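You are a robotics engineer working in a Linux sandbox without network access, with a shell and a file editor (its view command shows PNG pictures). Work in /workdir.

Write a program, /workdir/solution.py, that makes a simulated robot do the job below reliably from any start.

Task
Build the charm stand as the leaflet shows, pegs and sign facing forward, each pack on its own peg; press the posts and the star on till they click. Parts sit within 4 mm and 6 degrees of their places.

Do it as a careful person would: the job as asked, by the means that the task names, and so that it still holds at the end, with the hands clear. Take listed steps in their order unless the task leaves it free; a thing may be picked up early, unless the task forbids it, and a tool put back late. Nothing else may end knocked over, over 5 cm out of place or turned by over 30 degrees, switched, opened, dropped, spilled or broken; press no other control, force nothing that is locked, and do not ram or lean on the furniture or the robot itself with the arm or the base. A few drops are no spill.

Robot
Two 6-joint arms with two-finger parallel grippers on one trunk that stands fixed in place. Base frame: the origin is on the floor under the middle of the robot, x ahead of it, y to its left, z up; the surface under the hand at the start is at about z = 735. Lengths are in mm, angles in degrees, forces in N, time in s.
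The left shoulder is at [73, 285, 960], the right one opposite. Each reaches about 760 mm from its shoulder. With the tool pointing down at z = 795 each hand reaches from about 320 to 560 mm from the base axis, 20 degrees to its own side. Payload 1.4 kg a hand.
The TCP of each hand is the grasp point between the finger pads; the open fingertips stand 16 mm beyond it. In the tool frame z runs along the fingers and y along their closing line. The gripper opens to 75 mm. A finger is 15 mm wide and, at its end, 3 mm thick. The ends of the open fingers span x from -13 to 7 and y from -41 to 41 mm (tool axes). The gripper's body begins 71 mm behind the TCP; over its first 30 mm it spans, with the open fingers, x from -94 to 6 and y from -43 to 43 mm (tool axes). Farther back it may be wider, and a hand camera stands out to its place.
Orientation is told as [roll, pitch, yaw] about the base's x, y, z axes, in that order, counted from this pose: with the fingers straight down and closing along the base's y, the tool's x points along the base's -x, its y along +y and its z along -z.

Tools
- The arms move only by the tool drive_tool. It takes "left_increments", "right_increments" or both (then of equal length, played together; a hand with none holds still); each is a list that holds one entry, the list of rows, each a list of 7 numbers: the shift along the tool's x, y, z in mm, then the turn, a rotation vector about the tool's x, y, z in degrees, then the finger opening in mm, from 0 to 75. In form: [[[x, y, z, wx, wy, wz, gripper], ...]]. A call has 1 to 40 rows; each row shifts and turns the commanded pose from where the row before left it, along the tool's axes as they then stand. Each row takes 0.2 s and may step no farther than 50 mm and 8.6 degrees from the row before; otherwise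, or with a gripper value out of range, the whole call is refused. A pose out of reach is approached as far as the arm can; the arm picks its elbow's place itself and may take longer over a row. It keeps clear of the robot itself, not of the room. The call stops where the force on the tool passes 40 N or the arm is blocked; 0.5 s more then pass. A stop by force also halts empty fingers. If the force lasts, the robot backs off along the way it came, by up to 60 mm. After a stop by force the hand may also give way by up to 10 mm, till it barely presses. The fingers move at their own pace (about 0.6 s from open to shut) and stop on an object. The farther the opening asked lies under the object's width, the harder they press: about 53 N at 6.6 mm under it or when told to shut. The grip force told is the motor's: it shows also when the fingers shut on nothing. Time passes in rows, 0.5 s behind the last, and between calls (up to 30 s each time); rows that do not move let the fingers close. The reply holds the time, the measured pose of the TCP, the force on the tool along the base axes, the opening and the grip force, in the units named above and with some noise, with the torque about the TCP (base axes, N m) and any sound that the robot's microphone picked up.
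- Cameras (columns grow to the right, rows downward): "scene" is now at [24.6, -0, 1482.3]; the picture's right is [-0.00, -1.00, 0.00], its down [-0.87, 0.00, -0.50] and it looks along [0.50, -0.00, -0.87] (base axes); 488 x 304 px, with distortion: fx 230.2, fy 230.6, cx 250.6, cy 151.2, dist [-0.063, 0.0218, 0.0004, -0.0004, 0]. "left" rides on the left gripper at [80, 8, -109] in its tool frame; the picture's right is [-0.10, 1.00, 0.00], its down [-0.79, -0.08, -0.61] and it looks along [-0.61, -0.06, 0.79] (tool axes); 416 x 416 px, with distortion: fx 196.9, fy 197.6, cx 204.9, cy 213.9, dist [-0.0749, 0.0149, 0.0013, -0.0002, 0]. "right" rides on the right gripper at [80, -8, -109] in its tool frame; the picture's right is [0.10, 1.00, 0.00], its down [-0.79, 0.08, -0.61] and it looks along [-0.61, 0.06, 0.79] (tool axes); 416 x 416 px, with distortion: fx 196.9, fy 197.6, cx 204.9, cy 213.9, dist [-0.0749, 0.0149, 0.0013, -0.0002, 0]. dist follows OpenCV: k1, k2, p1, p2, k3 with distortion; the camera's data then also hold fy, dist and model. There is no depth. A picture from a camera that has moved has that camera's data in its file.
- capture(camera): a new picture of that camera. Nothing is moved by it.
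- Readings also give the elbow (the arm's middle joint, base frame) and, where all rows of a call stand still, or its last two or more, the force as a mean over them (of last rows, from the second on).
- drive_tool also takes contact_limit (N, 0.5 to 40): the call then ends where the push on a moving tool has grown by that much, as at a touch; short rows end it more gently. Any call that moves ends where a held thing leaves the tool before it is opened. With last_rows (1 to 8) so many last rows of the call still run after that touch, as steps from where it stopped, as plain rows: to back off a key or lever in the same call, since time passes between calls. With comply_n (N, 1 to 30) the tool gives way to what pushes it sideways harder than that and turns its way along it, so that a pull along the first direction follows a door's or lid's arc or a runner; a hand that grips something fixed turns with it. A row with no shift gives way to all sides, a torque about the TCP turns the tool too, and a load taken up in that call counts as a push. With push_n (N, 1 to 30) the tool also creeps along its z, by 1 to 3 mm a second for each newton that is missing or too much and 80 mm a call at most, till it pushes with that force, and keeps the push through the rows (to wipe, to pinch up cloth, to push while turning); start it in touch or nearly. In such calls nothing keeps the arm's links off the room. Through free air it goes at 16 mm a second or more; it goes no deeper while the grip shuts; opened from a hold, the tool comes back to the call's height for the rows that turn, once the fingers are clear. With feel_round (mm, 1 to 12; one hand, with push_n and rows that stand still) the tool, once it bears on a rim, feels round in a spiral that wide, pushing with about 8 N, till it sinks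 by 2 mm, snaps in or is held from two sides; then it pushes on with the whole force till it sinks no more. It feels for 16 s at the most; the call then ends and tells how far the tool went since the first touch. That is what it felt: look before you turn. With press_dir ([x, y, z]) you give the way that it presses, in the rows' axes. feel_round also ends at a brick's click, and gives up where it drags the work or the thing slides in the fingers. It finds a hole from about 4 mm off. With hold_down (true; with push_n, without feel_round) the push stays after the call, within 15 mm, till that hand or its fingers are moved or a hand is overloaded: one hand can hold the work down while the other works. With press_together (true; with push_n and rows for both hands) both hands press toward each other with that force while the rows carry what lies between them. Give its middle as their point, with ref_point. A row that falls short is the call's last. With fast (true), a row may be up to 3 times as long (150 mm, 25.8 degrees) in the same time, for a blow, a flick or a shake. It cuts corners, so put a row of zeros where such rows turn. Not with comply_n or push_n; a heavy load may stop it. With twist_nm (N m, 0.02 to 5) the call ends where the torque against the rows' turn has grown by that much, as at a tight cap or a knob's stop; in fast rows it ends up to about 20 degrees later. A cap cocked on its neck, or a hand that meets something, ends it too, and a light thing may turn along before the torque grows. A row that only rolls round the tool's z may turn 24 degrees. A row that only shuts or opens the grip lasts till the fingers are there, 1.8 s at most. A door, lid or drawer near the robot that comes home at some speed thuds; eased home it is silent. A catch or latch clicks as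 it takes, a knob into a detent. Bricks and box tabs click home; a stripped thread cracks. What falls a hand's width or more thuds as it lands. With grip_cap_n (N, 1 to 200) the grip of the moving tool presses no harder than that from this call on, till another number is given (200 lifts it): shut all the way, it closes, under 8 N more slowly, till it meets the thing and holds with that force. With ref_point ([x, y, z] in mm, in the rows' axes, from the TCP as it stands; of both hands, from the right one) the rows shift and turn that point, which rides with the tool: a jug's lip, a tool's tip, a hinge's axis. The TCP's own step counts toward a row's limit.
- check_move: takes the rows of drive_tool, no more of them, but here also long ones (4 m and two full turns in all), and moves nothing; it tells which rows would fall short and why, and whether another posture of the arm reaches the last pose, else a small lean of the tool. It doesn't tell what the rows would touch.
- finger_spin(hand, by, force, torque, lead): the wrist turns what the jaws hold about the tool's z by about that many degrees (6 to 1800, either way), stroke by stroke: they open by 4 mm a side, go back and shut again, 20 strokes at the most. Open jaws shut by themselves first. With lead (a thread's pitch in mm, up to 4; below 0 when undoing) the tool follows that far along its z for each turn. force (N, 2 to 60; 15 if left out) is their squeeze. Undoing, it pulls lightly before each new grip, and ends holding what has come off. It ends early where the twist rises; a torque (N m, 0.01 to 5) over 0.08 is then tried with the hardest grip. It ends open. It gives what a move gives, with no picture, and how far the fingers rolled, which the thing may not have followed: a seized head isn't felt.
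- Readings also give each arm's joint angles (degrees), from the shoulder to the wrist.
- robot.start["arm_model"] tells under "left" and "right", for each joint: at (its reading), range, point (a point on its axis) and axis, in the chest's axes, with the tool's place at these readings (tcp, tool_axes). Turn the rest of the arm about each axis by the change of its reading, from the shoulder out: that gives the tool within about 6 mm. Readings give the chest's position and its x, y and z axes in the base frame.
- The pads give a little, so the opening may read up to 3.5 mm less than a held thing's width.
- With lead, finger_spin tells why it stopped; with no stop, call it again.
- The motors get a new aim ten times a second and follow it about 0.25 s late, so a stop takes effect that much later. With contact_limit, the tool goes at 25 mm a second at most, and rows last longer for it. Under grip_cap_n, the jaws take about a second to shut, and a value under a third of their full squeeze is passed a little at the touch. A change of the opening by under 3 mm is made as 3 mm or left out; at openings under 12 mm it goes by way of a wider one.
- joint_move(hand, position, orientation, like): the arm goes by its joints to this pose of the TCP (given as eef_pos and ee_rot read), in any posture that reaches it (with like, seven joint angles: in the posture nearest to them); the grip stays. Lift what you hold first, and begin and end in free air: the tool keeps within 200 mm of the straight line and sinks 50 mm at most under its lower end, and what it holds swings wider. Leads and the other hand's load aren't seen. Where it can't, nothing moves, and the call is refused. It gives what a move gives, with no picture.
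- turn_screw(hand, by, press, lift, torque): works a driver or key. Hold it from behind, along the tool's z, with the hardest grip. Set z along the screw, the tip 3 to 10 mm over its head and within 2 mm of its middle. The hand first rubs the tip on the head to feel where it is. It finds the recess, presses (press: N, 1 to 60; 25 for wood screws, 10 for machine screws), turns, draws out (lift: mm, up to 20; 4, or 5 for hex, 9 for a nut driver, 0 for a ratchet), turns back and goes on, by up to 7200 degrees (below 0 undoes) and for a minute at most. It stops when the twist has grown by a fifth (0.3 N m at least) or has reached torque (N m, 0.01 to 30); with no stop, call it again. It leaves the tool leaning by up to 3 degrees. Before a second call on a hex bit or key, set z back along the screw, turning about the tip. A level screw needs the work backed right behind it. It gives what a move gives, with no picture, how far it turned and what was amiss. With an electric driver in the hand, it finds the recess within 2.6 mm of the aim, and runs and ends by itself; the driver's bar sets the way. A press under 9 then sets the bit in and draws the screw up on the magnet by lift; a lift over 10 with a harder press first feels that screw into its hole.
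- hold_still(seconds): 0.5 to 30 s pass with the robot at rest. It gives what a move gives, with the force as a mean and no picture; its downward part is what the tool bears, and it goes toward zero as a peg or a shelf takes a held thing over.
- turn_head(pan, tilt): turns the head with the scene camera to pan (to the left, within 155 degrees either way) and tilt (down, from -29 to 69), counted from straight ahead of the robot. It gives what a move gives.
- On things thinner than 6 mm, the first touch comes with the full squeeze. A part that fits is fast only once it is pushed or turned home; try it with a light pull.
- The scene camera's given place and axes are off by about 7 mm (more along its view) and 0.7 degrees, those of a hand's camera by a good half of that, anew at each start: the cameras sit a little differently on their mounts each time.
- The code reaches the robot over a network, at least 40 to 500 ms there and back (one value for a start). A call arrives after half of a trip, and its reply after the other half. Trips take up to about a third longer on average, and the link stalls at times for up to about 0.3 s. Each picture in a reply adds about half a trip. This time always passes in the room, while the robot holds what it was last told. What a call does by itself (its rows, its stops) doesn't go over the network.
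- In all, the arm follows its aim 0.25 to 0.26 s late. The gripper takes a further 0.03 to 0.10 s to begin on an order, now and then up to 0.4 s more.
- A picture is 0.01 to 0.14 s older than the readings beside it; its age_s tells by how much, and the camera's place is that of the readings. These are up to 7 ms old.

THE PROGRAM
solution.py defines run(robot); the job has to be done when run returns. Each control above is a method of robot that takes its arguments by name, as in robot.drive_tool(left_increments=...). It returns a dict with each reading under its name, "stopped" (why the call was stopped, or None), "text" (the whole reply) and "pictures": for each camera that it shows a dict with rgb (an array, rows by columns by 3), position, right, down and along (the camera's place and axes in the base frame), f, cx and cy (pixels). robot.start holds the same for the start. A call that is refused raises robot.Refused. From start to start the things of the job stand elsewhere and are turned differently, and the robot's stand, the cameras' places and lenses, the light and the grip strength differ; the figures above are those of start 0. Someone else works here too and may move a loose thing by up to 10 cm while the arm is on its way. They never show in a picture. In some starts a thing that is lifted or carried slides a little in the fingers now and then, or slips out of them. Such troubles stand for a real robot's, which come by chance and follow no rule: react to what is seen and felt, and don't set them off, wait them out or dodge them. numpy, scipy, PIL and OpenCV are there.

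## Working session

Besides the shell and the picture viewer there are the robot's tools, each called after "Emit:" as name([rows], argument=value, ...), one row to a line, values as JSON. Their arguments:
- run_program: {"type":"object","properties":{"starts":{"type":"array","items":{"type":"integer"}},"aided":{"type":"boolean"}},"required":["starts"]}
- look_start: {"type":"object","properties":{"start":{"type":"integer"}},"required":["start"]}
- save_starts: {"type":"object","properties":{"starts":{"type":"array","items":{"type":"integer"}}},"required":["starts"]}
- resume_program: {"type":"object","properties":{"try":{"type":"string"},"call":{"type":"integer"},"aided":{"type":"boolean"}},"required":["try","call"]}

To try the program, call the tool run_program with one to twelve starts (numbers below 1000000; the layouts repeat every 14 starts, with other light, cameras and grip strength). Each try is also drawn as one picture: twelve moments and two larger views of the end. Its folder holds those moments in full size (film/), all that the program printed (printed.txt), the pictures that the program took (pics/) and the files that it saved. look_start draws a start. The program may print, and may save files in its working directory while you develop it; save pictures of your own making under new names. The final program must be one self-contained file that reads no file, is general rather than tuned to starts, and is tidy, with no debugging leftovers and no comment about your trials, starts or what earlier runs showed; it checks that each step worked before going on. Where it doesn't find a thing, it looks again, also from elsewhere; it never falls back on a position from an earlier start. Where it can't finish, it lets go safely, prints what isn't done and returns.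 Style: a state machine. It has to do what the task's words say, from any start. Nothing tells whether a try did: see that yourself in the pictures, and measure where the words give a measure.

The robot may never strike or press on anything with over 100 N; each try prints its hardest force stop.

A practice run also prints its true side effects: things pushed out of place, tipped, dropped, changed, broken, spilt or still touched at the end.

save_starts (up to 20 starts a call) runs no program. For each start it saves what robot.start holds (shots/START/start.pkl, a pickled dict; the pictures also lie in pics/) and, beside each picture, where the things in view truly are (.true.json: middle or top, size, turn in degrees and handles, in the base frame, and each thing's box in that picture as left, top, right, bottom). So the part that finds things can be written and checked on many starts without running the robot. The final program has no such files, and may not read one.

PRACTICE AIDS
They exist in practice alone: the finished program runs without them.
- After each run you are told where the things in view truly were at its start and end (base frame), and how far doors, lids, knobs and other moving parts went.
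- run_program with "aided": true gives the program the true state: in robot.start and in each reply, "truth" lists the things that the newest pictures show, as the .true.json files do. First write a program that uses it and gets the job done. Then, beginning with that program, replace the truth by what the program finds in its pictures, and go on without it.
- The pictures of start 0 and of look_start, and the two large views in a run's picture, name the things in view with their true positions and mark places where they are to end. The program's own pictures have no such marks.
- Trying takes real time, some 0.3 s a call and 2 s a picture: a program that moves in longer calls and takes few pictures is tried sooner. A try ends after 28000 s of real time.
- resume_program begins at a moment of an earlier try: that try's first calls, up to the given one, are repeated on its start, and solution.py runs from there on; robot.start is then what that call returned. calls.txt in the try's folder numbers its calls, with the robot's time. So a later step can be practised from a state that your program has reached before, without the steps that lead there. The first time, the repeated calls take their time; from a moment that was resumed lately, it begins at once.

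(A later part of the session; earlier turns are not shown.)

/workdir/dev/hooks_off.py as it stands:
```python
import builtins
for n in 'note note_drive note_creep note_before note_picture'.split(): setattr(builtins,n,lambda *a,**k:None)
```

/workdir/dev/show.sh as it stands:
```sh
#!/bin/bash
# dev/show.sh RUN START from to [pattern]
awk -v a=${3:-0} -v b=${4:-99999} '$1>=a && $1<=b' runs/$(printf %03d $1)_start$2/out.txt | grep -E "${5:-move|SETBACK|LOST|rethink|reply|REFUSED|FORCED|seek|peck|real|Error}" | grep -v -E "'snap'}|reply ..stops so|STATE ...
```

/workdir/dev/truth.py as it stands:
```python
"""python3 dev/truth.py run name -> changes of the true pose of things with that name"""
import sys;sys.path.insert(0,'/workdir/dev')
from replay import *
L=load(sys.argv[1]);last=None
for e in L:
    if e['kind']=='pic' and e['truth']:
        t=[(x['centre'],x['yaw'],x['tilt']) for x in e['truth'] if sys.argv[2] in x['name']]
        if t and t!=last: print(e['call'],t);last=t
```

View /workdir/tmp/a.png

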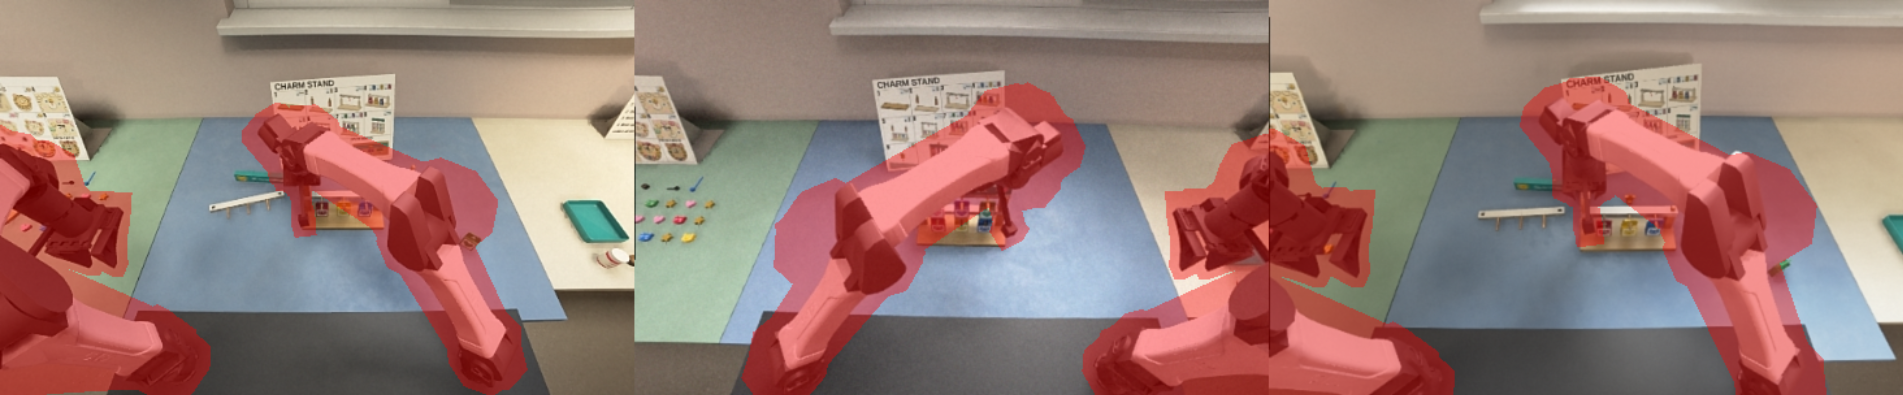

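Emit:
run_program(starts=[112,114,115,116,119,123,126,128,129,130,133,137], aided=true)

```text
start 112: the program ran to its end; ended at 976 s after 634 calls; force stops 0; side effects: none; picture: runs/036_start112/film.png
truly, at the start (base frame, mm): peg rail middle [325.0, 214.0, 742.0], turned -68.0 degrees; red bear pack middle [459.0, -271.0, 768.0], turned -91.0 degrees; yellow bear pack middle [305.0, -247.0, 768.0], turned -98.0 degrees; blue bear pack middle [512.0, -401.0, 768.0], turned -89.0 degrees; peg rail middle [497.0, 219.0, 742.0], turned -83.0 degrees; pink heart pack middle [346.0, -306.0, 768.0], turned -122.0 degrees; purple heart pack middle [409.0, -320.0, 768.0], turned -82.0 degrees; green heart pack middle [283.0, -403.0, 768.0], turned -86.0 degrees; header sign middle [626.0, 154.0, 757.0], turned -99.0 degrees; square post middle [616.0, -239.0, 782.0], turned -112.0 degrees; square post middle [550.0, -290.0, 782.0], turned -54.0 degrees; square post middle [683.0, -296.0, 782.0], turned -125.0 degrees; square post middle [592.0, -505.0, 782.0], turned -97.0 degrees; star topper middle [552.0, -218.0, 754.0], turned -63.0 degrees; stand foot middle [433.0, -100.0, 751.0], turned -90.0 degrees
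truly, at the end (base frame, mm): peg rail middle [434.0, -100.0, 826.0], turned -90.0 degrees; red bear pack middle [424.0, -34.0, 802.0], turned -90.0 degrees; yellow bear pack middle [425.0, -100.0, 802.0], turned -90.0 degrees; blue bear pack middle [426.0, -166.0, 802.0], turned -90.0 degrees; peg rail middle [434.0, -100.0, 906.0], turned -90.0 degrees; pink heart pack middle [425.0, -34.0, 882.0], turned -90.0 degrees; purple heart pack middle [422.0, -100.0, 882.0], turned -90.0 degrees; green heart pack middle [424.0, -166.0, 882.0], turned -89.0 degrees; header sign middle [455.0, -100.0, 935.0], turned -90.0 degrees; square post middle [455.0, -212.0, 800.0], turned -1.0 degrees; square post middle [455.0, 12.0, 800.0], turned 90.0 degrees; square post middle [455.0, -212.0, 880.0], turned 0.0 degrees; square post middle [455.0, 12.0, 880.0], turned 0.0 degrees; star topper middle [455.0, -100.0, 969.0], turned -89.0 degrees
The stand is built.

start 114: the program ran to its end; ended at 1131 s after 677 calls; force stops 0; side effects: none; picture: runs/036_start114/film.png
truly, at the start (base frame, mm): peg rail middle [352.0, 306.0, 742.0], turned -106.0 degrees; red bear pack middle [496.0, -172.0, 768.0], turned -92.0 degrees; yellow bear pack middle [319.0, -210.0, 768.0], turned -96.0 degrees; blue bear pack middle [578.0, -352.0, 768.0], turned -125.0 degrees; peg rail middle [498.0, 295.0, 742.0], turned -93.0 degrees; pink heart pack middle [460.0, -192.0, 768.0], turned -92.0 degrees; purple heart pack middle [353.0, -316.0, 768.0], turned -103.0 degrees; green heart pack middle [500.0, -246.0, 768.0], turned -87.0 degrees; header sign middle [577.0, 267.0, 757.0], turned -84.0 degrees; square post middle [509.0, -109.0, 782.0],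 turned -90.0 degrees; square post middle [440.0, -308.0, 782.0], turned -86.0 degrees; square post middle [551.0, -278.0, 782.0], turned -84.0 degrees; square post middle [618.0, -271.0, 782.0], turned -80.0 degrees; star topper middle [547.0, -156.0, 754.0], turned -115.0 degrees; stand foot middle [433.0, 0.0, 751.0], turned -90.0 degrees
truly, at the end (base frame, mm): peg rail middle [435.0, 0.0, 906.0], turned -90.0 degrees; red bear pack middle [424.0, 66.0, 802.0], turned -90.0 degrees; yellow bear pack middle [423.0, 0.0, 802.0], turned -90.0 degrees; blue bear pack middle [423.0, -66.0, 802.0], turned -90.0 degrees; peg rail middle [434.0, 0.0, 826.0], turned -90.0 degrees; pink heart pack middle [425.0, 66.0, 882.0], turned -90.0 degrees; purple heart pack middle [424.0, 0.0, 882.0], turned -90.0 degrees; green heart pack middle [425.0, -66.0, 882.0], turned -89.0 degrees; header sign middle [455.0, 0.0, 935.0], turned -90.0 degrees; square post middle [455.0, -112.0, 800.0], turned 0.0 degrees; square post middle [455.0, 112.0, 800.0], turned 90.0 degrees; square post middle [455.0, 112.0, 880.0], turned 0.0 degrees; square post middle [455.0, -112.0, 880.0], turned -1.0 degrees; star topper middle [455.0, 0.0, 969.0], turned -90.0 degrees; paint middle [268.0, -799.0, 762.0], turned -90.0 degrees
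Setback: the fingers missed the rail.
The stand is built.

start 115: the program crashed; ended at 2161 s after 970 calls; force stops 0; side effects: none; picture: runs/036_start115/film.png
truly, at the start (base frame, mm): peg rail middle [300.0, 262.0, 742.0], turned -103.0 degrees; red bear pack middle [605.0, -186.0, 768.0], turned -84.0 degrees; yellow bear pack middle [308.0, -211.0, 768.0], turned -82.0 degrees; blue bear pack middle [535.0, -348.0, 768.0], turned -79.0 degrees; peg rail middle [449.0, 282.0, 742.0], turned -98.0 degrees; pink heart pack middle [337.0, -290.0, 768.0], turned -118.0 degrees; purple heart pack middle [445.0, -304.0, 768.0], turned -89.0 degrees; green heart pack middle [396.0, -332.0, 768.0], turned -86.0 degrees; header sign middle [605.0, 211.0, 757.0], turned -84.0 degrees; square post middle [534.0, -197.0, 782.0], turned -93.0 degrees; square post middle [576.0, -275.0, 782.0], turned -101.0 degrees; square post middle [578.0, -330.0, 782.0], turned -108.0 degrees; square post middle [572.0, -404.0, 782.0], turned -92.0 degrees; star topper middle [595.0, -5.0, 754.0], turned -66.0 degrees; stand foot middle [433.0, 0.0, 751.0], turned -90.0 degrees; paint middle [268.0, -799.0, 762.0], turned -90.0 degrees
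truly, at the end (base frame, mm): peg rail middle [434.0, 0.0, 826.0], turned 90.0 degrees; red bear pack middle [424.0, 66.0, 802.0], turned -90.0 degrees; yellow bear pack middle [425.0, 0.0, 802.0], turned -90.0 degrees; blue bear pack middle [425.0, -66.0, 802.0], turned -90.0 degrees; peg rail middle [435.0, 0.0, 906.0], turned -90.0 degrees; pink heart pack middle [426.0, 66.0, 882.0], turned -90.0 degrees; purple heart pack middle [424.0, 0.0, 882.0], turned -89.0 degrees; green heart pack middle [424.0, -66.0, 882.0], turned -91.0 degrees; header sign middle [455.0, 0.0, 935.0], turned -90.0 degrees; square post middle [455.0, -112.0, 800.0], turned 0.0 degrees; square post middle [455.0, 112.0, 800.0], turned 1.0 degrees; square post middle [455.0, 112.0, 880.0], turned -90.0 degrees; square post middle [455.0, -112.0, 880.0], turned 0.0 degrees; star topper middle [455.0, 0.0, 969.0], turned -91.0 degrees; stand foot middle [433.0, 0.0, 751.0], turned -90.0 degrees
 the right arm was stopped: stopped in row 5 (right hand): the held thing left the tool; the commanded pose is now the measured one.
Setback: the left arm was stopped: stopped in row 8 (left hand): the held thing left the tool; the commanded pose is now the measured one.
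Setback: the left arm was stopped: stopped in row 15 (left hand): the arm was blocked (arm near the other arm); the commanded pose is now the measured one.
Setback: the left arm was stopped: a pose was out of its reach.
The purple pack is not to be seen.
There seems to be no way to go on with the purple pack; looking again.
The purple pack is not to be seen.
There seems to be no way to go on with the purple pack; looking again.
Traceback (most recent call last):
  File "solution.py", line 2646, in run
    Job(robot).run()
    ~~~~~~~~~~~~~~^^
  File "solution.py", line 2634, in run
    state = state()
  File "solution.py", line 2252, in search
    if not any(self.inspect(part, target, patience) for target, patience in places):
           ~~~^^^^^^^^^^^^^^^^^^^^^^^^^^^^^^^^^^^^^^^^^^^^^^^^^^^^^^^^^^^^^^^^^^^^^
  File "solution.py", line 2252, in <genexpr>
    if not any(self.inspect(part, target, patience) for target, patience in places):
               ~~~~~~~~~~~~^^^^^^^^^^^^^^^^^^^^^^^^
  File "solution.py", line 1949, in inspect
    if not self.view(hand, target, pitch, yaw * SIDES[hand], 250):
           ~~~~~~~~~^^^^^^^^^^^^^^^^^^^^^^^^^^^^^^^^^^^^^^^^^^^^^
  File "solution.py", line 2061, in view
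    self.go(hand, tool)
    ~~~~~~~^^^^^^^^^^^^
  File "solution.py", line 2035, in go
    arm.follow(path)
    ~~~~~~~~~~^^^^^^
  File "solution.py", line 1261, in follow
    self.drive(forward(self.hand, np.array([np.interp(marks, way, column) for column in fine.T]).T).tool, still)
    ~~~~~~~~~~^^^^^^^^^^^^^^^^^^^^^^^^^^^^^^^^^^^^^^^^^^^^^^^^^^^^^^^^^^^^^^^^^^^^^^^^^^^^^^^^^^^^^^^^^^^^^^^^^^
  File "solution.py", line 1242, in drive
    reply = self.robot.drive_tool(**{f'{self.hand}_increments': [list(some)]}, **options)
  File "solution.py", line 2664, in g
    if _N['calls'] > 1250 or _time.process_time() - _N['c0'] > 900: raise RuntimeError('too long')
                                                                    ^^^^^^^^^^^^^^^^^^^^^^^^^^^^^^
RuntimeError: too long

start 116: the program ran to its end; ended at 1504 s after 738 calls; force stops 0; side effects: none; picture: runs/036_start116/film.png
truly, at the start (base frame, mm): peg rail middle [397.0, 342.0, 742.0], turned -96.0 degrees; red bear pack middle [582.0, -201.0, 768.0], turned -92.0 degrees; yellow bear pack middle [474.0, -176.0, 768.0], turned -93.0 degrees; blue bear pack middle [544.0, -383.0, 768.0], turned -87.0 degrees; peg rail middle [507.0, 328.0, 742.0], turned -96.0 degrees; pink heart pack middle [282.0, -240.0, 768.0], turned -105.0 degrees; purple heart pack middle [384.0, -199.0, 768.0], turned -71.0 degrees; green heart pack middle [335.0, -311.0, 768.0], turned -52.0 degrees; header sign middle [595.0, 239.0, 757.0], turned -93.0 degrees; square post middle [607.0, -154.0, 782.0], turned -90.0 degrees; square post middle [540.0, -191.0, 782.0], turned -84.0 degrees; square post middle [438.0, -298.0, 782.0], turned -125.0 degrees; square post middle [563.0, -288.0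, 782.0], turned -98.0 degrees; star topper middle [580.0, -4.0, 754.0], turned -115.0 degrees; stand foot middle [433.0, 0.0, 751.0], turned -90.0 degrees
truly, at the end (base frame, mm): peg rail middle [434.0, 0.0, 906.0], turned -90.0 degrees; red bear pack middle [424.0, 66.0, 802.0], turned -90.0 degrees; yellow bear pack middle [425.0, 0.0, 802.0], turned -90.0 degrees; blue bear pack middle [425.0, -66.0, 802.0], turned -90.0 degrees; peg rail middle [434.0, 0.0, 826.0], turned -90.0 degrees; pink heart pack middle [424.0, 66.0, 882.0], turned -91.0 degrees; purple heart pack middle [425.0, 0.0, 882.0], turned -90.0 degrees; green heart pack middle [424.0, -66.0, 882.0], turned -90.0 degrees; header sign middle [455.0, 0.0, 935.0], turned -90.0 degrees; square post middle [455.0, -112.0, 880.0], turned 0.0 degrees; square post middle [455.0, 112.0, 880.0], turned -91.0 degrees; square post middle [455.0, 112.0, 800.0], turned 0.0 degrees; square post middle [455.0, -112.0, 800.0], turned 90.0 degrees; star topper middle [455.0, 0.0, 969.0], turned -91.0 degrees; paint middle [268.0, -799.0, 762.0], turned -90.0 degrees
Setback: the left arm was stopped: stopped in row 6 (left hand): the held thing left the tool; the commanded pose is now the measured one.
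Setback: the pink pack does not lie as it seemed.
Setback: the pink pack does not show in the hand.
Setback: the pink pack does not show in the hand.
Setback: the pink pack does not show in the hand.
Setback: the pink pack does not show in the hand.
Setback: the pink pack does not show in the hand.
The stand is built.

start 119: the program ran to its end; ended at 1179 s after 729 calls; force stops 0; side effects: none; picture: runs/036_start119/film.png
truly, at the start (base frame, mm): peg rail middle [418.0, 388.0, 742.0], turned -119.0 degrees; red bear pack middle [553.0, -122.0, 768.0], turned -94.0 degrees; yellow bear pack middle [490.0, -139.0, 768.0], turned -106.0 degrees; blue bear pack middle [492.0, -317.0, 768.0], turned -86.0 degrees; peg rail middle [556.0, 366.0, 742.0], turned -90.0 degrees; pink heart pack middle [401.0, -237.0, 768.0], turned -50.0 degrees; purple heart pack middle [508.0, -212.0, 768.0], turned -85.0 degrees; green heart pack middle [563.0, -203.0, 768.0], turned -61.0 degrees; header sign middle [673.0, 298.0, 757.0], turned -114.0 degrees; square post middle [624.0, -106.0, 782.0], turned -80.0 degrees; square post middle [562.0, -63.0, 782.0], turned -96.0 degrees; square post middle [621.0, -278.0, 782.0], turned -97.0 degrees; star topper middle [608.0, 64.0, 754.0], turned -65.0 degrees; stand foot middle [483.0, 50.0, 751.0], turned -90.0 degrees
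truly, at the end (base frame, mm): peg rail middle [484.0, 49.0, 906.0], turned -90.0 degrees; red bear pack middle [474.0, 116.0, 802.0], turned -91.0 degrees; yellow bear pack middle [474.0, 50.0, 802.0], turned -90.0 degrees; blue bear pack middle [474.0, -16.0, 802.0], turned -90.0 degrees; peg rail middle [484.0, 50.0, 826.0], turned -90.0 degrees; pink heart pack middle [474.0, 115.0, 882.0], turned -90.0 degrees; purple heart pack middle [474.0, 49.0, 882.0], turned -90.0 degrees; green heart pack middle [474.0, -17.0, 882.0], turned -89.0 degrees; header sign middle [505.0, 49.0, 935.0], turned -90.0 degrees; square post middle [505.0, -62.0, 880.0], turned -1.0 degrees; square post middle [505.0, 162.0, 800.0], turned -180.0 degrees; square post middle [505.0, -62.0, 800.0], turned 1.0 degrees; square post middle [505.0, 162.0, 880.0], turned -90.0 degrees; star topper middle [505.0, 49.0, 969.0], turned -90.0 degrees; paint middle [318.0, -749.0, 762.0], turned -90.0 degrees; dauber middle [318.0, -829.0, 763.0], turned -90.0 degrees
The stand is built.

start 123: the program ran to its end; ended at 991 s after 627 calls; force stops 0; side effects: none; picture: runs/036_start123/film.png
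truly, at the start (base frame, mm): peg rail middle [292.0, 172.0, 742.0], turned -121.0 degrees; red bear pack middle [558.0, -319.0, 768.0], turned -71.0 degrees; yellow bear pack middle [327.0, -241.0, 768.0], turned -64.0 degrees; blue bear pack middle [445.0, -503.0, 768.0], turned -128.0 degrees; peg rail middle [483.0, 248.0, 742.0], turned -104.0 degrees; pink heart pack middle [271.0, -263.0, 768.0], turned -76.0 degrees; purple heart pack middle [597.0, -293.0, 768.0], turned -91.0 degrees; green heart pack middle [274.0, -360.0, 768.0], turned -63.0 degrees; header sign middle [578.0, 135.0, 757.0], turned -88.0 degrees; square post middle [520.0, -181.0, 782.0], turned -67.0 degrees; square post middle [574.0, -375.0, 782.0], turned -124.0 degrees; square post middle [536.0, -435.0, 782.0], turned -95.0 degrees; square post middle [569.0, -532.0, 782.0], turned -55.0 degrees; star topper middle [527.0, -119.0, 754.0], turned -105.0 degrees; stand foot middle [433.0, -100.0, 751.0], turned -90.0 degrees
truly, at the end (base frame, mm): peg rail middle [435.0, -101.0, 826.0], turned -90.0 degrees; red bear pack middle [425.0, -35.0, 802.0], turned -90.0 degrees; yellow bear pack middle [426.0, -101.0, 802.0], turned -90.0 degrees; blue bear pack middle [425.0, -167.0, 802.0], turned -90.0 degrees; peg rail middle [435.0, -101.0, 906.0], turned -90.0 degrees; pink heart pack middle [424.0, -35.0, 882.0], turned -90.0 degrees; purple heart pack middle [426.0, -101.0, 882.0], turned -89.0 degrees; green heart pack middle [426.0, -167.0, 882.0], turned -89.0 degrees; header sign middle [456.0, -100.0, 935.0], turned -90.0 degrees; square post middle [456.0, 12.0, 800.0], turned 90.0 degrees; square post middle [456.0, 12.0, 880.0], turned 180.0 degrees; square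 post middle [456.0, -212.0, 800.0], turned 0.0 degrees; square post middle [456.0, -212.0, 880.0], turned 90.0 degrees; star topper middle [456.0, -100.0, 969.0], turned -90.0 degrees
The stand is built.

start 126: the program ran to its end; ended at 1414 s after 703 calls; force stops 0; side effects: none; picture: runs/036_start126/film.png
truly, at the start (base frame, mm): peg rail middle [325.0, 214.0, 742.0], turned -68.0 degrees; red bear pack middle [459.0, -271.0, 768.0], turned -91.0 degrees; yellow bear pack middle [305.0, -247.0, 768.0], turned -98.0 degrees; blue bear pack middle [512.0, -401.0, 768.0], turned -89.0 degrees; peg rail middle [497.0, 219.0, 742.0], turned -83.0 degrees; pink heart pack middle [346.0, -306.0, 768.0], turned -122.0 degrees; purple heart pack middle [409.0, -320.0, 768.0], turned -82.0 degrees; green heart pack middle [283.0, -403.0, 768.0], turned -86.0 degrees; header sign middle [626.0, 154.0, 757.0], turned -99.0 degrees; square post middle [616.0, -239.0, 782.0], turned -112.0 degrees; square post middle [550.0, -290.0, 782.0], turned -54.0 degrees; square post middle [683.0, -296.0, 782.0], turned -125.0 degrees; square post middle [592.0, -505.0, 782.0], turned -97.0 degrees; star topper middle [552.0, -218.0, 754.0], turned -63.0 degrees; stand foot middle [433.0, -100.0, 751.0], turned -90.0 degrees
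truly, at the end (base frame, mm): peg rail middle [434.0, -100.0, 826.0], turned -90.0 degrees; red bear pack middle [424.0, -34.0, 802.0], turned -90.0 degrees; yellow bear pack middle [424.0, -100.0, 802.0], turned -90.0 degrees; blue bear pack middle [425.0, -166.0, 802.0], turned -90.0 degrees; peg rail middle [434.0, -100.0, 906.0], turned -90.0 degrees; pink heart pack middle [423.0, -34.0, 882.0], turned -89.0 degrees; purple heart pack middle [423.0, -100.0, 882.0], turned -90.0 degrees; green heart pack middle [425.0, -166.0, 882.0], turned -89.0 degrees; header sign middle [455.0, -100.0, 935.0], turned -90.0 degrees; square post middle [455.0, 12.0, 880.0], turned -90.0 degrees; square post middle [455.0, 12.0, 800.0], turned 89.0 degrees; square post middle [455.0, -212.0, 880.0], turned -1.0 degrees; square post middle [455.0, -212.0, 800.0], turned -1.0 degrees; star topper middle [455.0, -100.0, 969.0], turned -91.0 degrees
Setback: the left arm was stopped: stopped in row 6 (left hand): the held thing left the tool; the commanded pose is now the measured one.
The stand is built.

start 128: the program ran to its end; ended at 1087 s after 665 calls; force stops 0; side effects: none; picture: runs/036_start128/film.png
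truly, at the start (base frame, mm): peg rail middle [352.0, 306.0, 742.0], turned -106.0 degrees; red bear pack middle [496.0, -172.0, 768.0], turned -92.0 degrees; yellow bear pack middle [319.0, -210.0, 768.0], turned -96.0 degrees; blue bear pack middle [578.0, -352.0, 768.0], turned -125.0 degrees; peg rail middle [498.0, 295.0, 742.0], turned -93.0 degrees; pink heart pack middle [460.0, -192.0, 768.0], turned -92.0 degrees; purple heart pack middle [353.0, -316.0, 768.0], turned -103.0 degrees; green heart pack middle [500.0, -246.0, 768.0], turned -87.0 degrees; header sign middle [577.0, 267.0, 757.0], turned -84.0 degrees; square post middle [509.0, -109.0, 782.0], turned -90.0 degrees; square post middle [440.0, -308.0, 782.0], turned -86.0 degrees; square post middle [551.0, -278.0, 782.0], turned -84.0 degrees; square post middle [618.0, -271.0, 782.0], turned -80.0 degrees; star topper middle [547.0, -156.0, 754.0], turned -115.0 degrees; stand foot middle [433.0, 0.0, 751.0], turned -90.0 degrees
truly, at the end (base frame, mm): peg rail middle [434.0, 0.0, 906.0], turned -90.0 degrees; red bear pack middle [424.0, 66.0, 802.0], turned -90.0 degrees; yellow bear pack middle [424.0, 0.0, 802.0], turned -90.0 degrees; blue bear pack middle [424.0, -66.0, 802.0], turned -90.0 degrees; peg rail middle [434.0, 0.0, 826.0], turned -90.0 degrees; pink heart pack middle [424.0, 66.0, 882.0], turned -90.0 degrees; purple heart pack middle [425.0, 0.0, 882.0], turned -90.0 degrees; green heart pack middle [423.0, -66.0, 882.0], turned -89.0 degrees; header sign middle [455.0, 0.0, 935.0], turned -90.0 degrees; square post middle [455.0, 112.0, 800.0], turned 1.0 degrees; square post middle [455.0, -112.0, 800.0], turned 90.0 degrees; square post middle [455.0, 112.0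, 880.0], turned 0.0 degrees; square post middle [455.0, -112.0, 880.0], turned 0.0 degrees; star topper middle [455.0, 0.0, 969.0], turned -89.0 degrees; paint middle [268.0, -799.0, 762.0], turned -90.0 degrees
Setback: the left hand meets something.
Setback: the left hand meets something.
Setback: the left hand meets something.
The stand is built.

start 129: the program ran to its end; ended at 966 s after 574 calls; force stops 0; side effects: none; picture: runs/036_start129/film.png
truly, at the start (base frame, mm): peg rail middle [300.0, 262.0, 742.0], turned -103.0 degrees; red bear pack middle [605.0, -186.0, 768.0], turned -84.0 degrees; yellow bear pack middle [308.0, -211.0, 768.0], turned -82.0 degrees; blue bear pack middle [535.0, -348.0, 768.0], turned -79.0 degrees; peg rail middle [449.0, 282.0, 742.0], turned -98.0 degrees; pink heart pack middle [337.0, -290.0, 768.0], turned -118.0 degrees; purple heart pack middle [445.0, -304.0, 768.0], turned -89.0 degrees; green heart pack middle [396.0, -332.0, 768.0], turned -86.0 degrees; header sign middle [605.0, 211.0, 757.0], turned -84.0 degrees; square post middle [534.0, -197.0, 782.0], turned -93.0 degrees; square post middle [576.0, -275.0, 782.0], turned -101.0 degrees; square post middle [578.0, -330.0, 782.0], turned -108.0 degrees; square post middle [572.0, -404.0, 782.0], turned -92.0 degrees; star topper middle [595.0, -5.0, 754.0], turned -66.0 degrees; stand foot middle [433.0, 0.0, 751.0], turned -90.0 degrees
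truly, at the end (base frame, mm): peg rail middle [434.0, 0.0, 826.0], turned -90.0 degrees; red bear pack middle [424.0, 66.0, 802.0], turned -90.0 degrees; yellow bear pack middle [425.0, 0.0, 802.0], turned -90.0 degrees; blue bear pack middle [425.0, -66.0, 802.0], turned -90.0 degrees; peg rail middle [434.0, 0.0, 906.0], turned -90.0 degrees; pink heart pack middle [422.0, 66.0, 882.0], turned -89.0 degrees; purple heart pack middle [424.0, 0.0, 882.0], turned -90.0 degrees; green heart pack middle [423.0, -66.0, 882.0], turned -89.0 degrees; header sign middle [455.0, 0.0, 935.0], turned -90.0 degrees; square post middle [455.0, 112.0, 800.0], turned 0.0 degrees; square post middle [455.0, -112.0, 800.0], turned -91.0 degrees; square post middle [455.0, -112.0, 880.0], turned 0.0 degrees; square post middle [455.0, 112.0, 880.0], turned 89.0 degrees; star topper middle [455.0, 0.0, 969.0], turned -90.0 degrees; paint middle [268.0, -799.0, 762.0], turned -90.0 degrees
The stand is built.

start 130: the program ran to its end; ended at 1103 s after 722 calls; force stops 0; side effects: none; picture: runs/036_start130/film.png
truly, at the start (base frame, mm): peg rail middle [397.0, 342.0, 742.0], turned -96.0 degrees; red bear pack middle [582.0, -201.0, 768.0], turned -92.0 degrees; yellow bear pack middle [474.0, -176.0, 768.0], turned -93.0 degrees; blue bear pack middle [544.0, -383.0, 768.0], turned -86.0 degrees; peg rail middle [506.0, 328.0, 742.0], turned -96.0 degrees; pink heart pack middle [282.0, -240.0, 768.0], turned -105.0 degrees; purple heart pack middle [384.0, -199.0, 768.0], turned -71.0 degrees; green heart pack middle [335.0, -311.0, 768.0], turned -52.0 degrees; header sign middle [595.0, 239.0, 757.0], turned -93.0 degrees; square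 post middle [607.0, -154.0, 782.0], turned -90.0 degrees; square post middle [540.0, -191.0, 782.0], turned -84.0 degrees; square post middle [438.0, -298.0, 782.0], turned -125.0 degrees; square post middle [564.0, -288.0, 782.0], turned -98.0 degrees; star topper middle [580.0, -4.0, 754.0], turned -115.0 degrees; stand foot middle [433.0, 0.0, 751.0], turned -90.0 degrees
truly, at the end (base frame, mm): peg rail middle [434.0, 0.0, 906.0], turned -90.0 degrees; red bear pack middle [424.0, 66.0, 802.0], turned -90.0 degrees; yellow bear pack middle [426.0, 0.0, 802.0], turned -90.0 degrees; blue bear pack middle [425.0, -66.0, 802.0], turned -90.0 degrees; peg rail middle [434.0, 0.0, 826.0], turned -90.0 degrees; pink heart pack middle [424.0, 66.0, 882.0], turned -90.0 degrees; purple heart pack middle [424.0, 0.0, 882.0], turned -90.0 degrees; green heart pack middle [424.0, -66.0, 882.0], turned -90.0 degrees; header sign middle [455.0, 0.0, 935.0], turned -90.0 degrees; square post middle [455.0, -112.0, 880.0], turned 0.0 degrees; square post middle [455.0, -112.0, 800.0], turned 0.0 degrees; square post middle [455.0, 112.0, 880.0], turned 0.0 degrees; square post middle [455.0, 112.0, 800.0], turned -91.0 degrees; star topper middle [455.0, 0.0, 969.0], turned -91.0 degrees; paint middle [268.0, -799.0, 762.0], turned -90.0 degrees
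Setback: the left arm was stopped: a pose was out of its reach.
Setback: the left arm was stopped: a pose was out of its reach.
Setback: the star does not line up.
The stand is built.

start 133: the program ran to its end; ended at 1265 s after 726 calls; force stops 0; side effects: none; picture: runs/036_start133/film.png
truly, at the start (base frame, mm): peg rail middle [418.0, 388.0, 742.0], turned -119.0 degrees; red bear pack middle [553.0, -122.0, 768.0], turned -94.0 degrees; yellow bear pack middle [490.0, -139.0, 768.0], turned -106.0 degrees; blue bear pack middle [492.0, -317.0, 768.0], turned -86.0 degrees; peg rail middle [556.0, 366.0, 742.0], turned -90.0 degrees; pink heart pack middle [401.0, -237.0, 768.0], turned -50.0 degrees; purple heart pack middle [508.0, -212.0, 768.0], turned -85.0 degrees; green heart pack middle [563.0, -203.0, 768.0], turned -61.0 degrees; header sign middle [673.0, 298.0, 757.0], turned -114.0 degrees; square post middle [624.0, -106.0, 782.0], turned -80.0 degrees; square post middle [562.0, -63.0, 782.0], turned -96.0 degrees; square post middle [621.0, -278.0, 782.0], turned -97.0 degrees; square post middle [547.0, -374.0, 782.0], turned -101.0 degrees; star topper middle [608.0, 64.0, 754.0], turned -65.0 degrees; stand foot middle [483.0, 50.0, 751.0], turned -90.0 degrees
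truly, at the end (base frame, mm): peg rail middle [484.0, 49.0, 906.0], turned -90.0 degrees; red bear pack middle [474.0, 116.0, 802.0], turned -90.0 degrees; yellow bear pack middle [474.0, 50.0, 802.0], turned -90.0 degrees; blue bear pack middle [473.0, -16.0, 802.0], turned -90.0 degrees; peg rail middle [484.0, 50.0, 826.0], turned -90.0 degrees; pink heart pack middle [473.0, 115.0, 882.0], turned -90.0 degrees; purple heart pack middle [474.0, 49.0, 882.0], turned -89.0 degrees; green heart pack middle [473.0, -17.0, 882.0], turned -91.0 degrees; header sign middle [505.0, 50.0, 935.0], turned -90.0 degrees; square post middle [505.0, -62.0, 880.0], turned 0.0 degrees; square post middle [505.0, 162.0, 800.0], turned -179.0 degrees; square post middle [505.0, 162.0, 880.0], turned -89.0 degrees; square post middle [505.0, -62.0, 800.0], turned 90.0 degrees; star topper middle [505.0, 50.0, 969.0], turned -90.0 degrees; paint middle [318.0, -749.0, 762.0], turned -90.0 degrees; dauber middle [318.0, -829.0, 763.0], turned -90.0 degrees
The stand is built.

start 137: the program ran to its end; ended at 1030 s after 648 calls; force stops 0; side effects: none; picture: runs/036_start137/film.png
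truly, at the start (base frame, mm): peg rail middle [292.0, 172.0, 742.0], turned -121.0 degrees; red bear pack middle [558.0, -319.0, 768.0], turned -71.0 degrees; yellow bear pack middle [327.0, -241.0, 768.0], turned -64.0 degrees; blue bear pack middle [445.0, -502.0, 768.0], turned -128.0 degrees; peg rail middle [483.0, 249.0, 742.0], turned -104.0 degrees; pink heart pack middle [271.0, -263.0, 768.0], turned -76.0 degrees; purple heart pack middle [597.0, -293.0, 768.0], turned -90.0 degrees; green heart pack middle [274.0, -360.0, 768.0], turned -63.0 degrees; header sign middle [578.0, 135.0, 757.0], turned -88.0 degrees; square post middle [520.0, -181.0, 782.0], turned -67.0 degrees; square post middle [574.0, -375.0, 782.0], turned -124.0 degrees; square post middle [536.0, -435.0, 782.0], turned -95.0 degrees; square post middle [569.0, -532.0, 782.0], turned -55.0 degrees; star topper middle [527.0, -119.0, 754.0], turned -105.0 degrees; stand foot middle [433.0, -100.0, 751.0], turned -90.0 degrees
truly, at the end (base frame, mm): peg rail middle [434.0, -100.0, 826.0], turned -90.0 degrees; red bear pack middle [424.0, -34.0, 802.0], turned -90.0 degrees; yellow bear pack middle [424.0, -100.0, 802.0], turned -90.0 degrees; blue bear pack middle [426.0, -166.0, 802.0], turned -90.0 degrees; peg rail middle [435.0, -100.0, 906.0], turned -90.0 degrees; pink heart pack middle [425.0, -34.0, 882.0], turned -90.0 degrees; purple heart pack middle [424.0, -100.0, 882.0], turned -90.0 degrees; green heart pack middle [424.0, -166.0, 882.0], turned -89.0 degrees; header sign middle [455.0, -99.0, 935.0], turned -90.0 degrees; square post middle [455.0, 12.0, 800.0], turned 90.0 degrees; square post middle [455.0, 12.0, 880.0], turned 180.0 degrees; square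 post middle [455.0, -212.0, 800.0], turned 0.0 degrees; square post middle [455.0, -212.0, 880.0], turned 90.0 degrees; star topper middle [455.0, -99.0, 969.0], turned -90.0 degrees
The stand is built.
```

```bash
cd /workdir; W=170 dev/show.sh 36 115 0 999 "move|SETBACK|LOST|inspect|rethink|pop|real" | grep -v "move \(post\|sign\|star\)" | head -60
```

```text
149 move rail rail0@0 <R w22 at[298 220 755] p30 y77 c0.0> <R w22 at[444 -38 839] p30 y90 c0.3>
158 SETBACK the R arm was stopped: stopped in row 5 (R hand): the held thing L the tool; 
158 LOST rail
164 inspect rail ([279.3 269.7 741.8] [0 -0 1]) 0.96 (0.93 1.00 0.96)
166 inspect rail ([279.4 269.4 741.4] [0 -0 1]) 1.94 (0.93 1.00 0.96) (0.95 0.99 0.98)
166 move rail rail0@0 <L w22 at[293 237 755] p30 y-103 c0.0> <L w22 at[444 -28 839] p29 y-89 c0.4>
180 SETBACK the L arm was stopped: stopped in row 8 (L hand): the held thing L the tool; 
180 LOST rail
186 inspect rail ([317.4 209.2 744 ] [0.1 -0 -1 ]) 1.00 (0.94 0.96 1.00)
188 inspect rail ([317.3 208.9 743.9] [0.1 -0 -1 ]) 2.00 (0.94 0.96 1.00) (0.93 1.00 1.00)
188 move rail None <L w22 at[315 169 758] p-8 y-122 c1.2> <L w22 at[240 320 755] p-7 y90 c1.2>
213 move rail None <L w4.6 at[275 284 753] p-37 y0 c6.5> <L w4.6 at[297 407 781] p52 y-30 c6.5>
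235 move rail None <L w4.6 at[320 397 778] p-45 y-30 c3.5> <L w4.6 at[324 463 754] p45 y79 c3.5>
254 move rail rail0@0 <L w22 at[293 504 755] p30 y-10 c0.0> <L w22 at[443 38 839] p30 y-89 c0.3>
304 move blue pack pack0@-66 <R w40 at[521 -349 758] p44 y13 c0.3> <R w40 at[408 -66 793] p45 y0 c0.3>
359 move red pack pack0@66 <R w40 at[590 -186 758] p44 y6 c0.3> <R w40 at[407 66 793] p45 y0 c0.3>
385 move yellow pack None <R w40 at[294 -212 762] p7 y8 c1.3> <R w40 at[283 -177 762] p7 y-59 c0.9>
406 move yellow pack pack0@0 <L w40 at[281 -175 759] p37 y-60 c0.1> <L w40 at[407 0 794] p37 y0 c2.0>
544 move rail rail1@0 <L w22 at[452 252 755] p30 y-97 c0.0> <L w22 at[443 -28 919] p29 y-89 c0.5>
598 move pink pack pack1@66 <L w40 at[322 -288 758] p52 y-27 c0.8> <L w40 at[407 66 872] p52 y0 c0.8>
599 SETBACK the L arm was stopped: stopped in row 15 (L hand): the arm was blocked (arm near the other arm); 
600 move pink pack pack1@66 <R w40 at[323 -288 759] p37 y-27 c1.5> <R w40 at[407 66 874] p37 y0 c0.9>
632 move green pack pack1@-66 <R w40 at[381 -333 758] p44 y4 c0.3> <R w40 at[406 -67 873] p44 y0 c0.3>
657 move purple pack pack1@0 <R w40 at[431 -304 759] p37 y1 c0.1> <R w40 at[407 -0 873] p37 y0 c1.9>
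692 SETBACK the L arm was stopped: a pose was out of its reach
836 LOST purple pack
875 inspect purple pack ([413.2 -0.1 881.7] [-0 -0 1]) 0.96 (0.80 0.89 0.97)
877 LOST red pack
877 inspect purple pack ([419.6 72.6 791.8] [0 -0.1 1 ]) 0.27 (0.72 0.00 0.94) (0.64 0.97 0.53)
879 inspect purple pack ([481.1 2.6 784.5] [-0 0 1]) 0.05 (0.54 0.99 0.29) (0.68 0.95 0.08)
882 inspect purple pack ([475.5 0.2 788.9] [0 0 1]) 0.18 (0.49 0.98 0.30) (0.40 1.00 0.10) (0.89 0.5 0.18)
884 inspect purple pack ([475.2 0.2 789 ] [0 0 1]) 0.19 (0.48 0.98 0.30) (0.34 1.00 0.09) (0.90 0.5 0.19)
887 inspect purple pack ([474.9 0.2 789.2] [0 0 1]) 0.20 (0.51 0.98 0.30) (0.38 1.00 0.08) (0.89 0.5 0.20)
889 inspect purple pack ([485.6 -8.3 785.8] [0 0 1]) 0 (0.84 0.00 0.17)
891 inspect purple pack False 0
894 inspect purple pack False 0
897 inspect purple pack False 0
900 inspect purple pack False 0
903 inspect purple pack False 0
906 inspect purple pack False 0
909 inspect purple pack False 0
912 inspect purple pack False 0
914 inspect red pack ([424.3 62.9 785.7] [-0 -0 1]) 0.91 (0.79 0.84 0.94)
916 inspect red pack ([411.4 66.1 801.4] [0 -0 1]) 1.95 (0.82 0.92 0.96) (0.88 0.89 0.98)
921 inspect purple pack ([413 0.1 881.9] [-0 0 1]) 0.97 (0.82 0.89 0.97)
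924 LOST blue pack
924 inspect purple pack ([495.5 19.7 787.9] [0.1 -0 1 ]) 0.34 (0.67 0.55 0.58)
927 inspect purple pack ([488.2 11.2 785.5] [0 -0 1]) 0 (0.90 0.00 0.16)
929 inspect purple pack ([428.5 -46.6 772.7] [-0 1 0]) 0 (0.55 0.01 0.72)
932 inspect purple pack False 0
935 inspect purple pack False 0
938 inspect purple pack False 0
941 inspect purple pack False 0
944 inspect purple pack False 0
947 inspect purple pack False 0
950 inspect purple pack False 0
953 inspect blue pack ([437.1 -40 787.7] [0 0 1]) 0.69 (0.75 0.88 0.84)
955 LOST yellow pack
955 inspect blue pack ([413 -66 802.1] [0 0 1]) 1.80 (0.88 0.92 0.97) (0.76 0.38 0.97)
958 inspect yellow pack ([426.9 -6.2 789.6] [-0 -0.1 1 ]) 0.95 (0.85 0.95 0.95)
```

```bash
cd /workdir; python3 dev/truth.py 36:115 rail | cut -c1-150 | awk 'NR<=14'; W=220 dev/show.sh 36 115 826 880 "pic|LOST|STATE|sits|jump"; python3 dev/replay.py 36:115 "[836,875,877]" 1.5 3
```

```text
6 [([300.0, 262.0, 742.0], -103.0, 0), ([449.0, 282.0, 742.0], -98.0, 0)]
160 [([293.0, 270.0, 742.0], -103.0, 0), ([449.0, 282.0, 742.0], -98.0, 0)]
182 [([331.0, 209.0, 743.0], -123.0, 7), ([448.0, 282.0, 741.0], -98.0, 6)]
202 [([272.0, 286.0, 875.0], 89.0, 1), ([449.0, 282.0, 742.0], -98.0, 0)]
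204 [([273.0, 286.0, 771.0], 89.0, 1), ([449.0, 282.0, 742.0], -98.0, 0)]
212 [([275.0, 285.0, 742.0], 90.0, 0), ([449.0, 282.0, 742.0], -98.0, 0)]
224 [([298.0, 394.0, 893.0], 59.0, 89), ([449.0, 282.0, 742.0], -98.0, 0)]
226 [([320.0, 401.0, 797.0], 59.0, 89), ([449.0, 282.0, 742.0], -98.0, 0)]
234 [([324.0, 403.0, 767.0], 59.0, 90), ([449.0, 282.0, 742.0], -98.0, 0)]
244 [([340.0, 472.0, 771.0], 169.0, 179), ([449.0, 282.0, 742.0], -98.0, 0)]
253 [([342.0, 477.0, 742.0], 170.0, 180), ([449.0, 282.0, 742.0], -98.0, 0)]
266 [([466.0, 105.0, 882.0], 105.0, 179), ([449.0, 282.0, 742.0], -98.0, 0)]
268 [([436.0, 1.0, 871.0], 91.0, 179), ([449.0, 282.0, 742.0], -98.0, 0)]
283 [([435.0, -1.0, 858.0], 90.0, 178), ([449.0, 282.0, 742.0], -98.0, 0)]
827 pic L *foot:88/100/63 *star:88/99/90
827 STATE fit_on
835 pic L *foot:89/95/61 *star:88/98/90
836 pic R foot:97/100/11 red:79/0/36! purp:70/7/71! *star:68/99/41
836 LOST purple pack
843 pic L *foot:85/76/66 *star:88/98/90
844 pic R foot:98/99/12 red:79/0/41! *star:75/99/34
853 pic L *foot:84/76/66 *star:88/98/90
854 pic R foot:99/99/11 red:82/0/41! *star:74/85/34
856 STATE press_on
866 STATE let_go
868 STATE check
869 pic L *foot:85/87/70
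869 STATE choose
870 pic scene *foot:85/99/60
870 STATE search
873 pic scene *foot:81/100/88
875 pic R foot:95/100/66
877 pic R foot:96/99/33 red:69/0/66! yell:44/29/38!
877 LOST red pack
879 pic R foot:90/98/67
```

View /workdir/tmp/a.png

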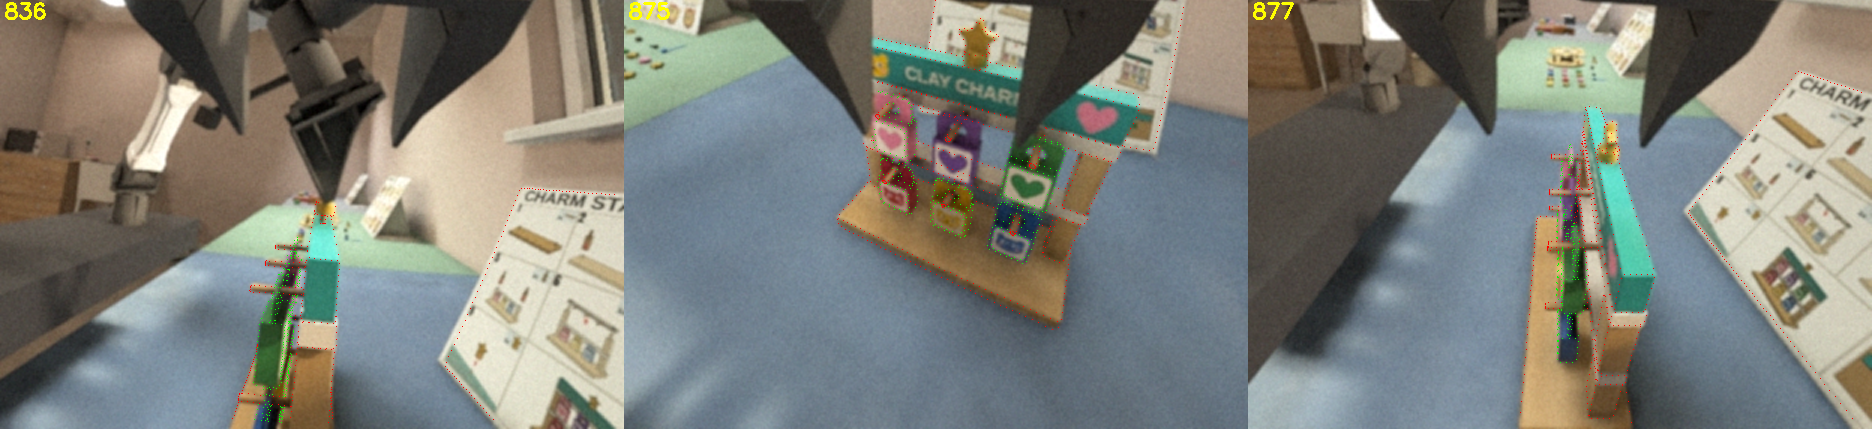

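```bash
cd /workdir; python3 dev/replay.py 36:115 "[836]" 6 1 "(220,190,350,330)"; cp tmp/a.png tmp/b.png; python3 dev/replay.py 36:115 "[188]" 4 1 "(90,100,330,310)" ; python3 -c "
import cv2,numpy as np
ims=[cv2.imread('tmp/%s.png'%n) for n in 'ba'];h=max(i.shape[0] for i in ims)
cv2.imwrite('tmp/a.png',np.hstack([np.pad(i,((0,h-i.shape[0]),(0,0),(0,0))) for i in ims]))"
```

```text
(no output)
```

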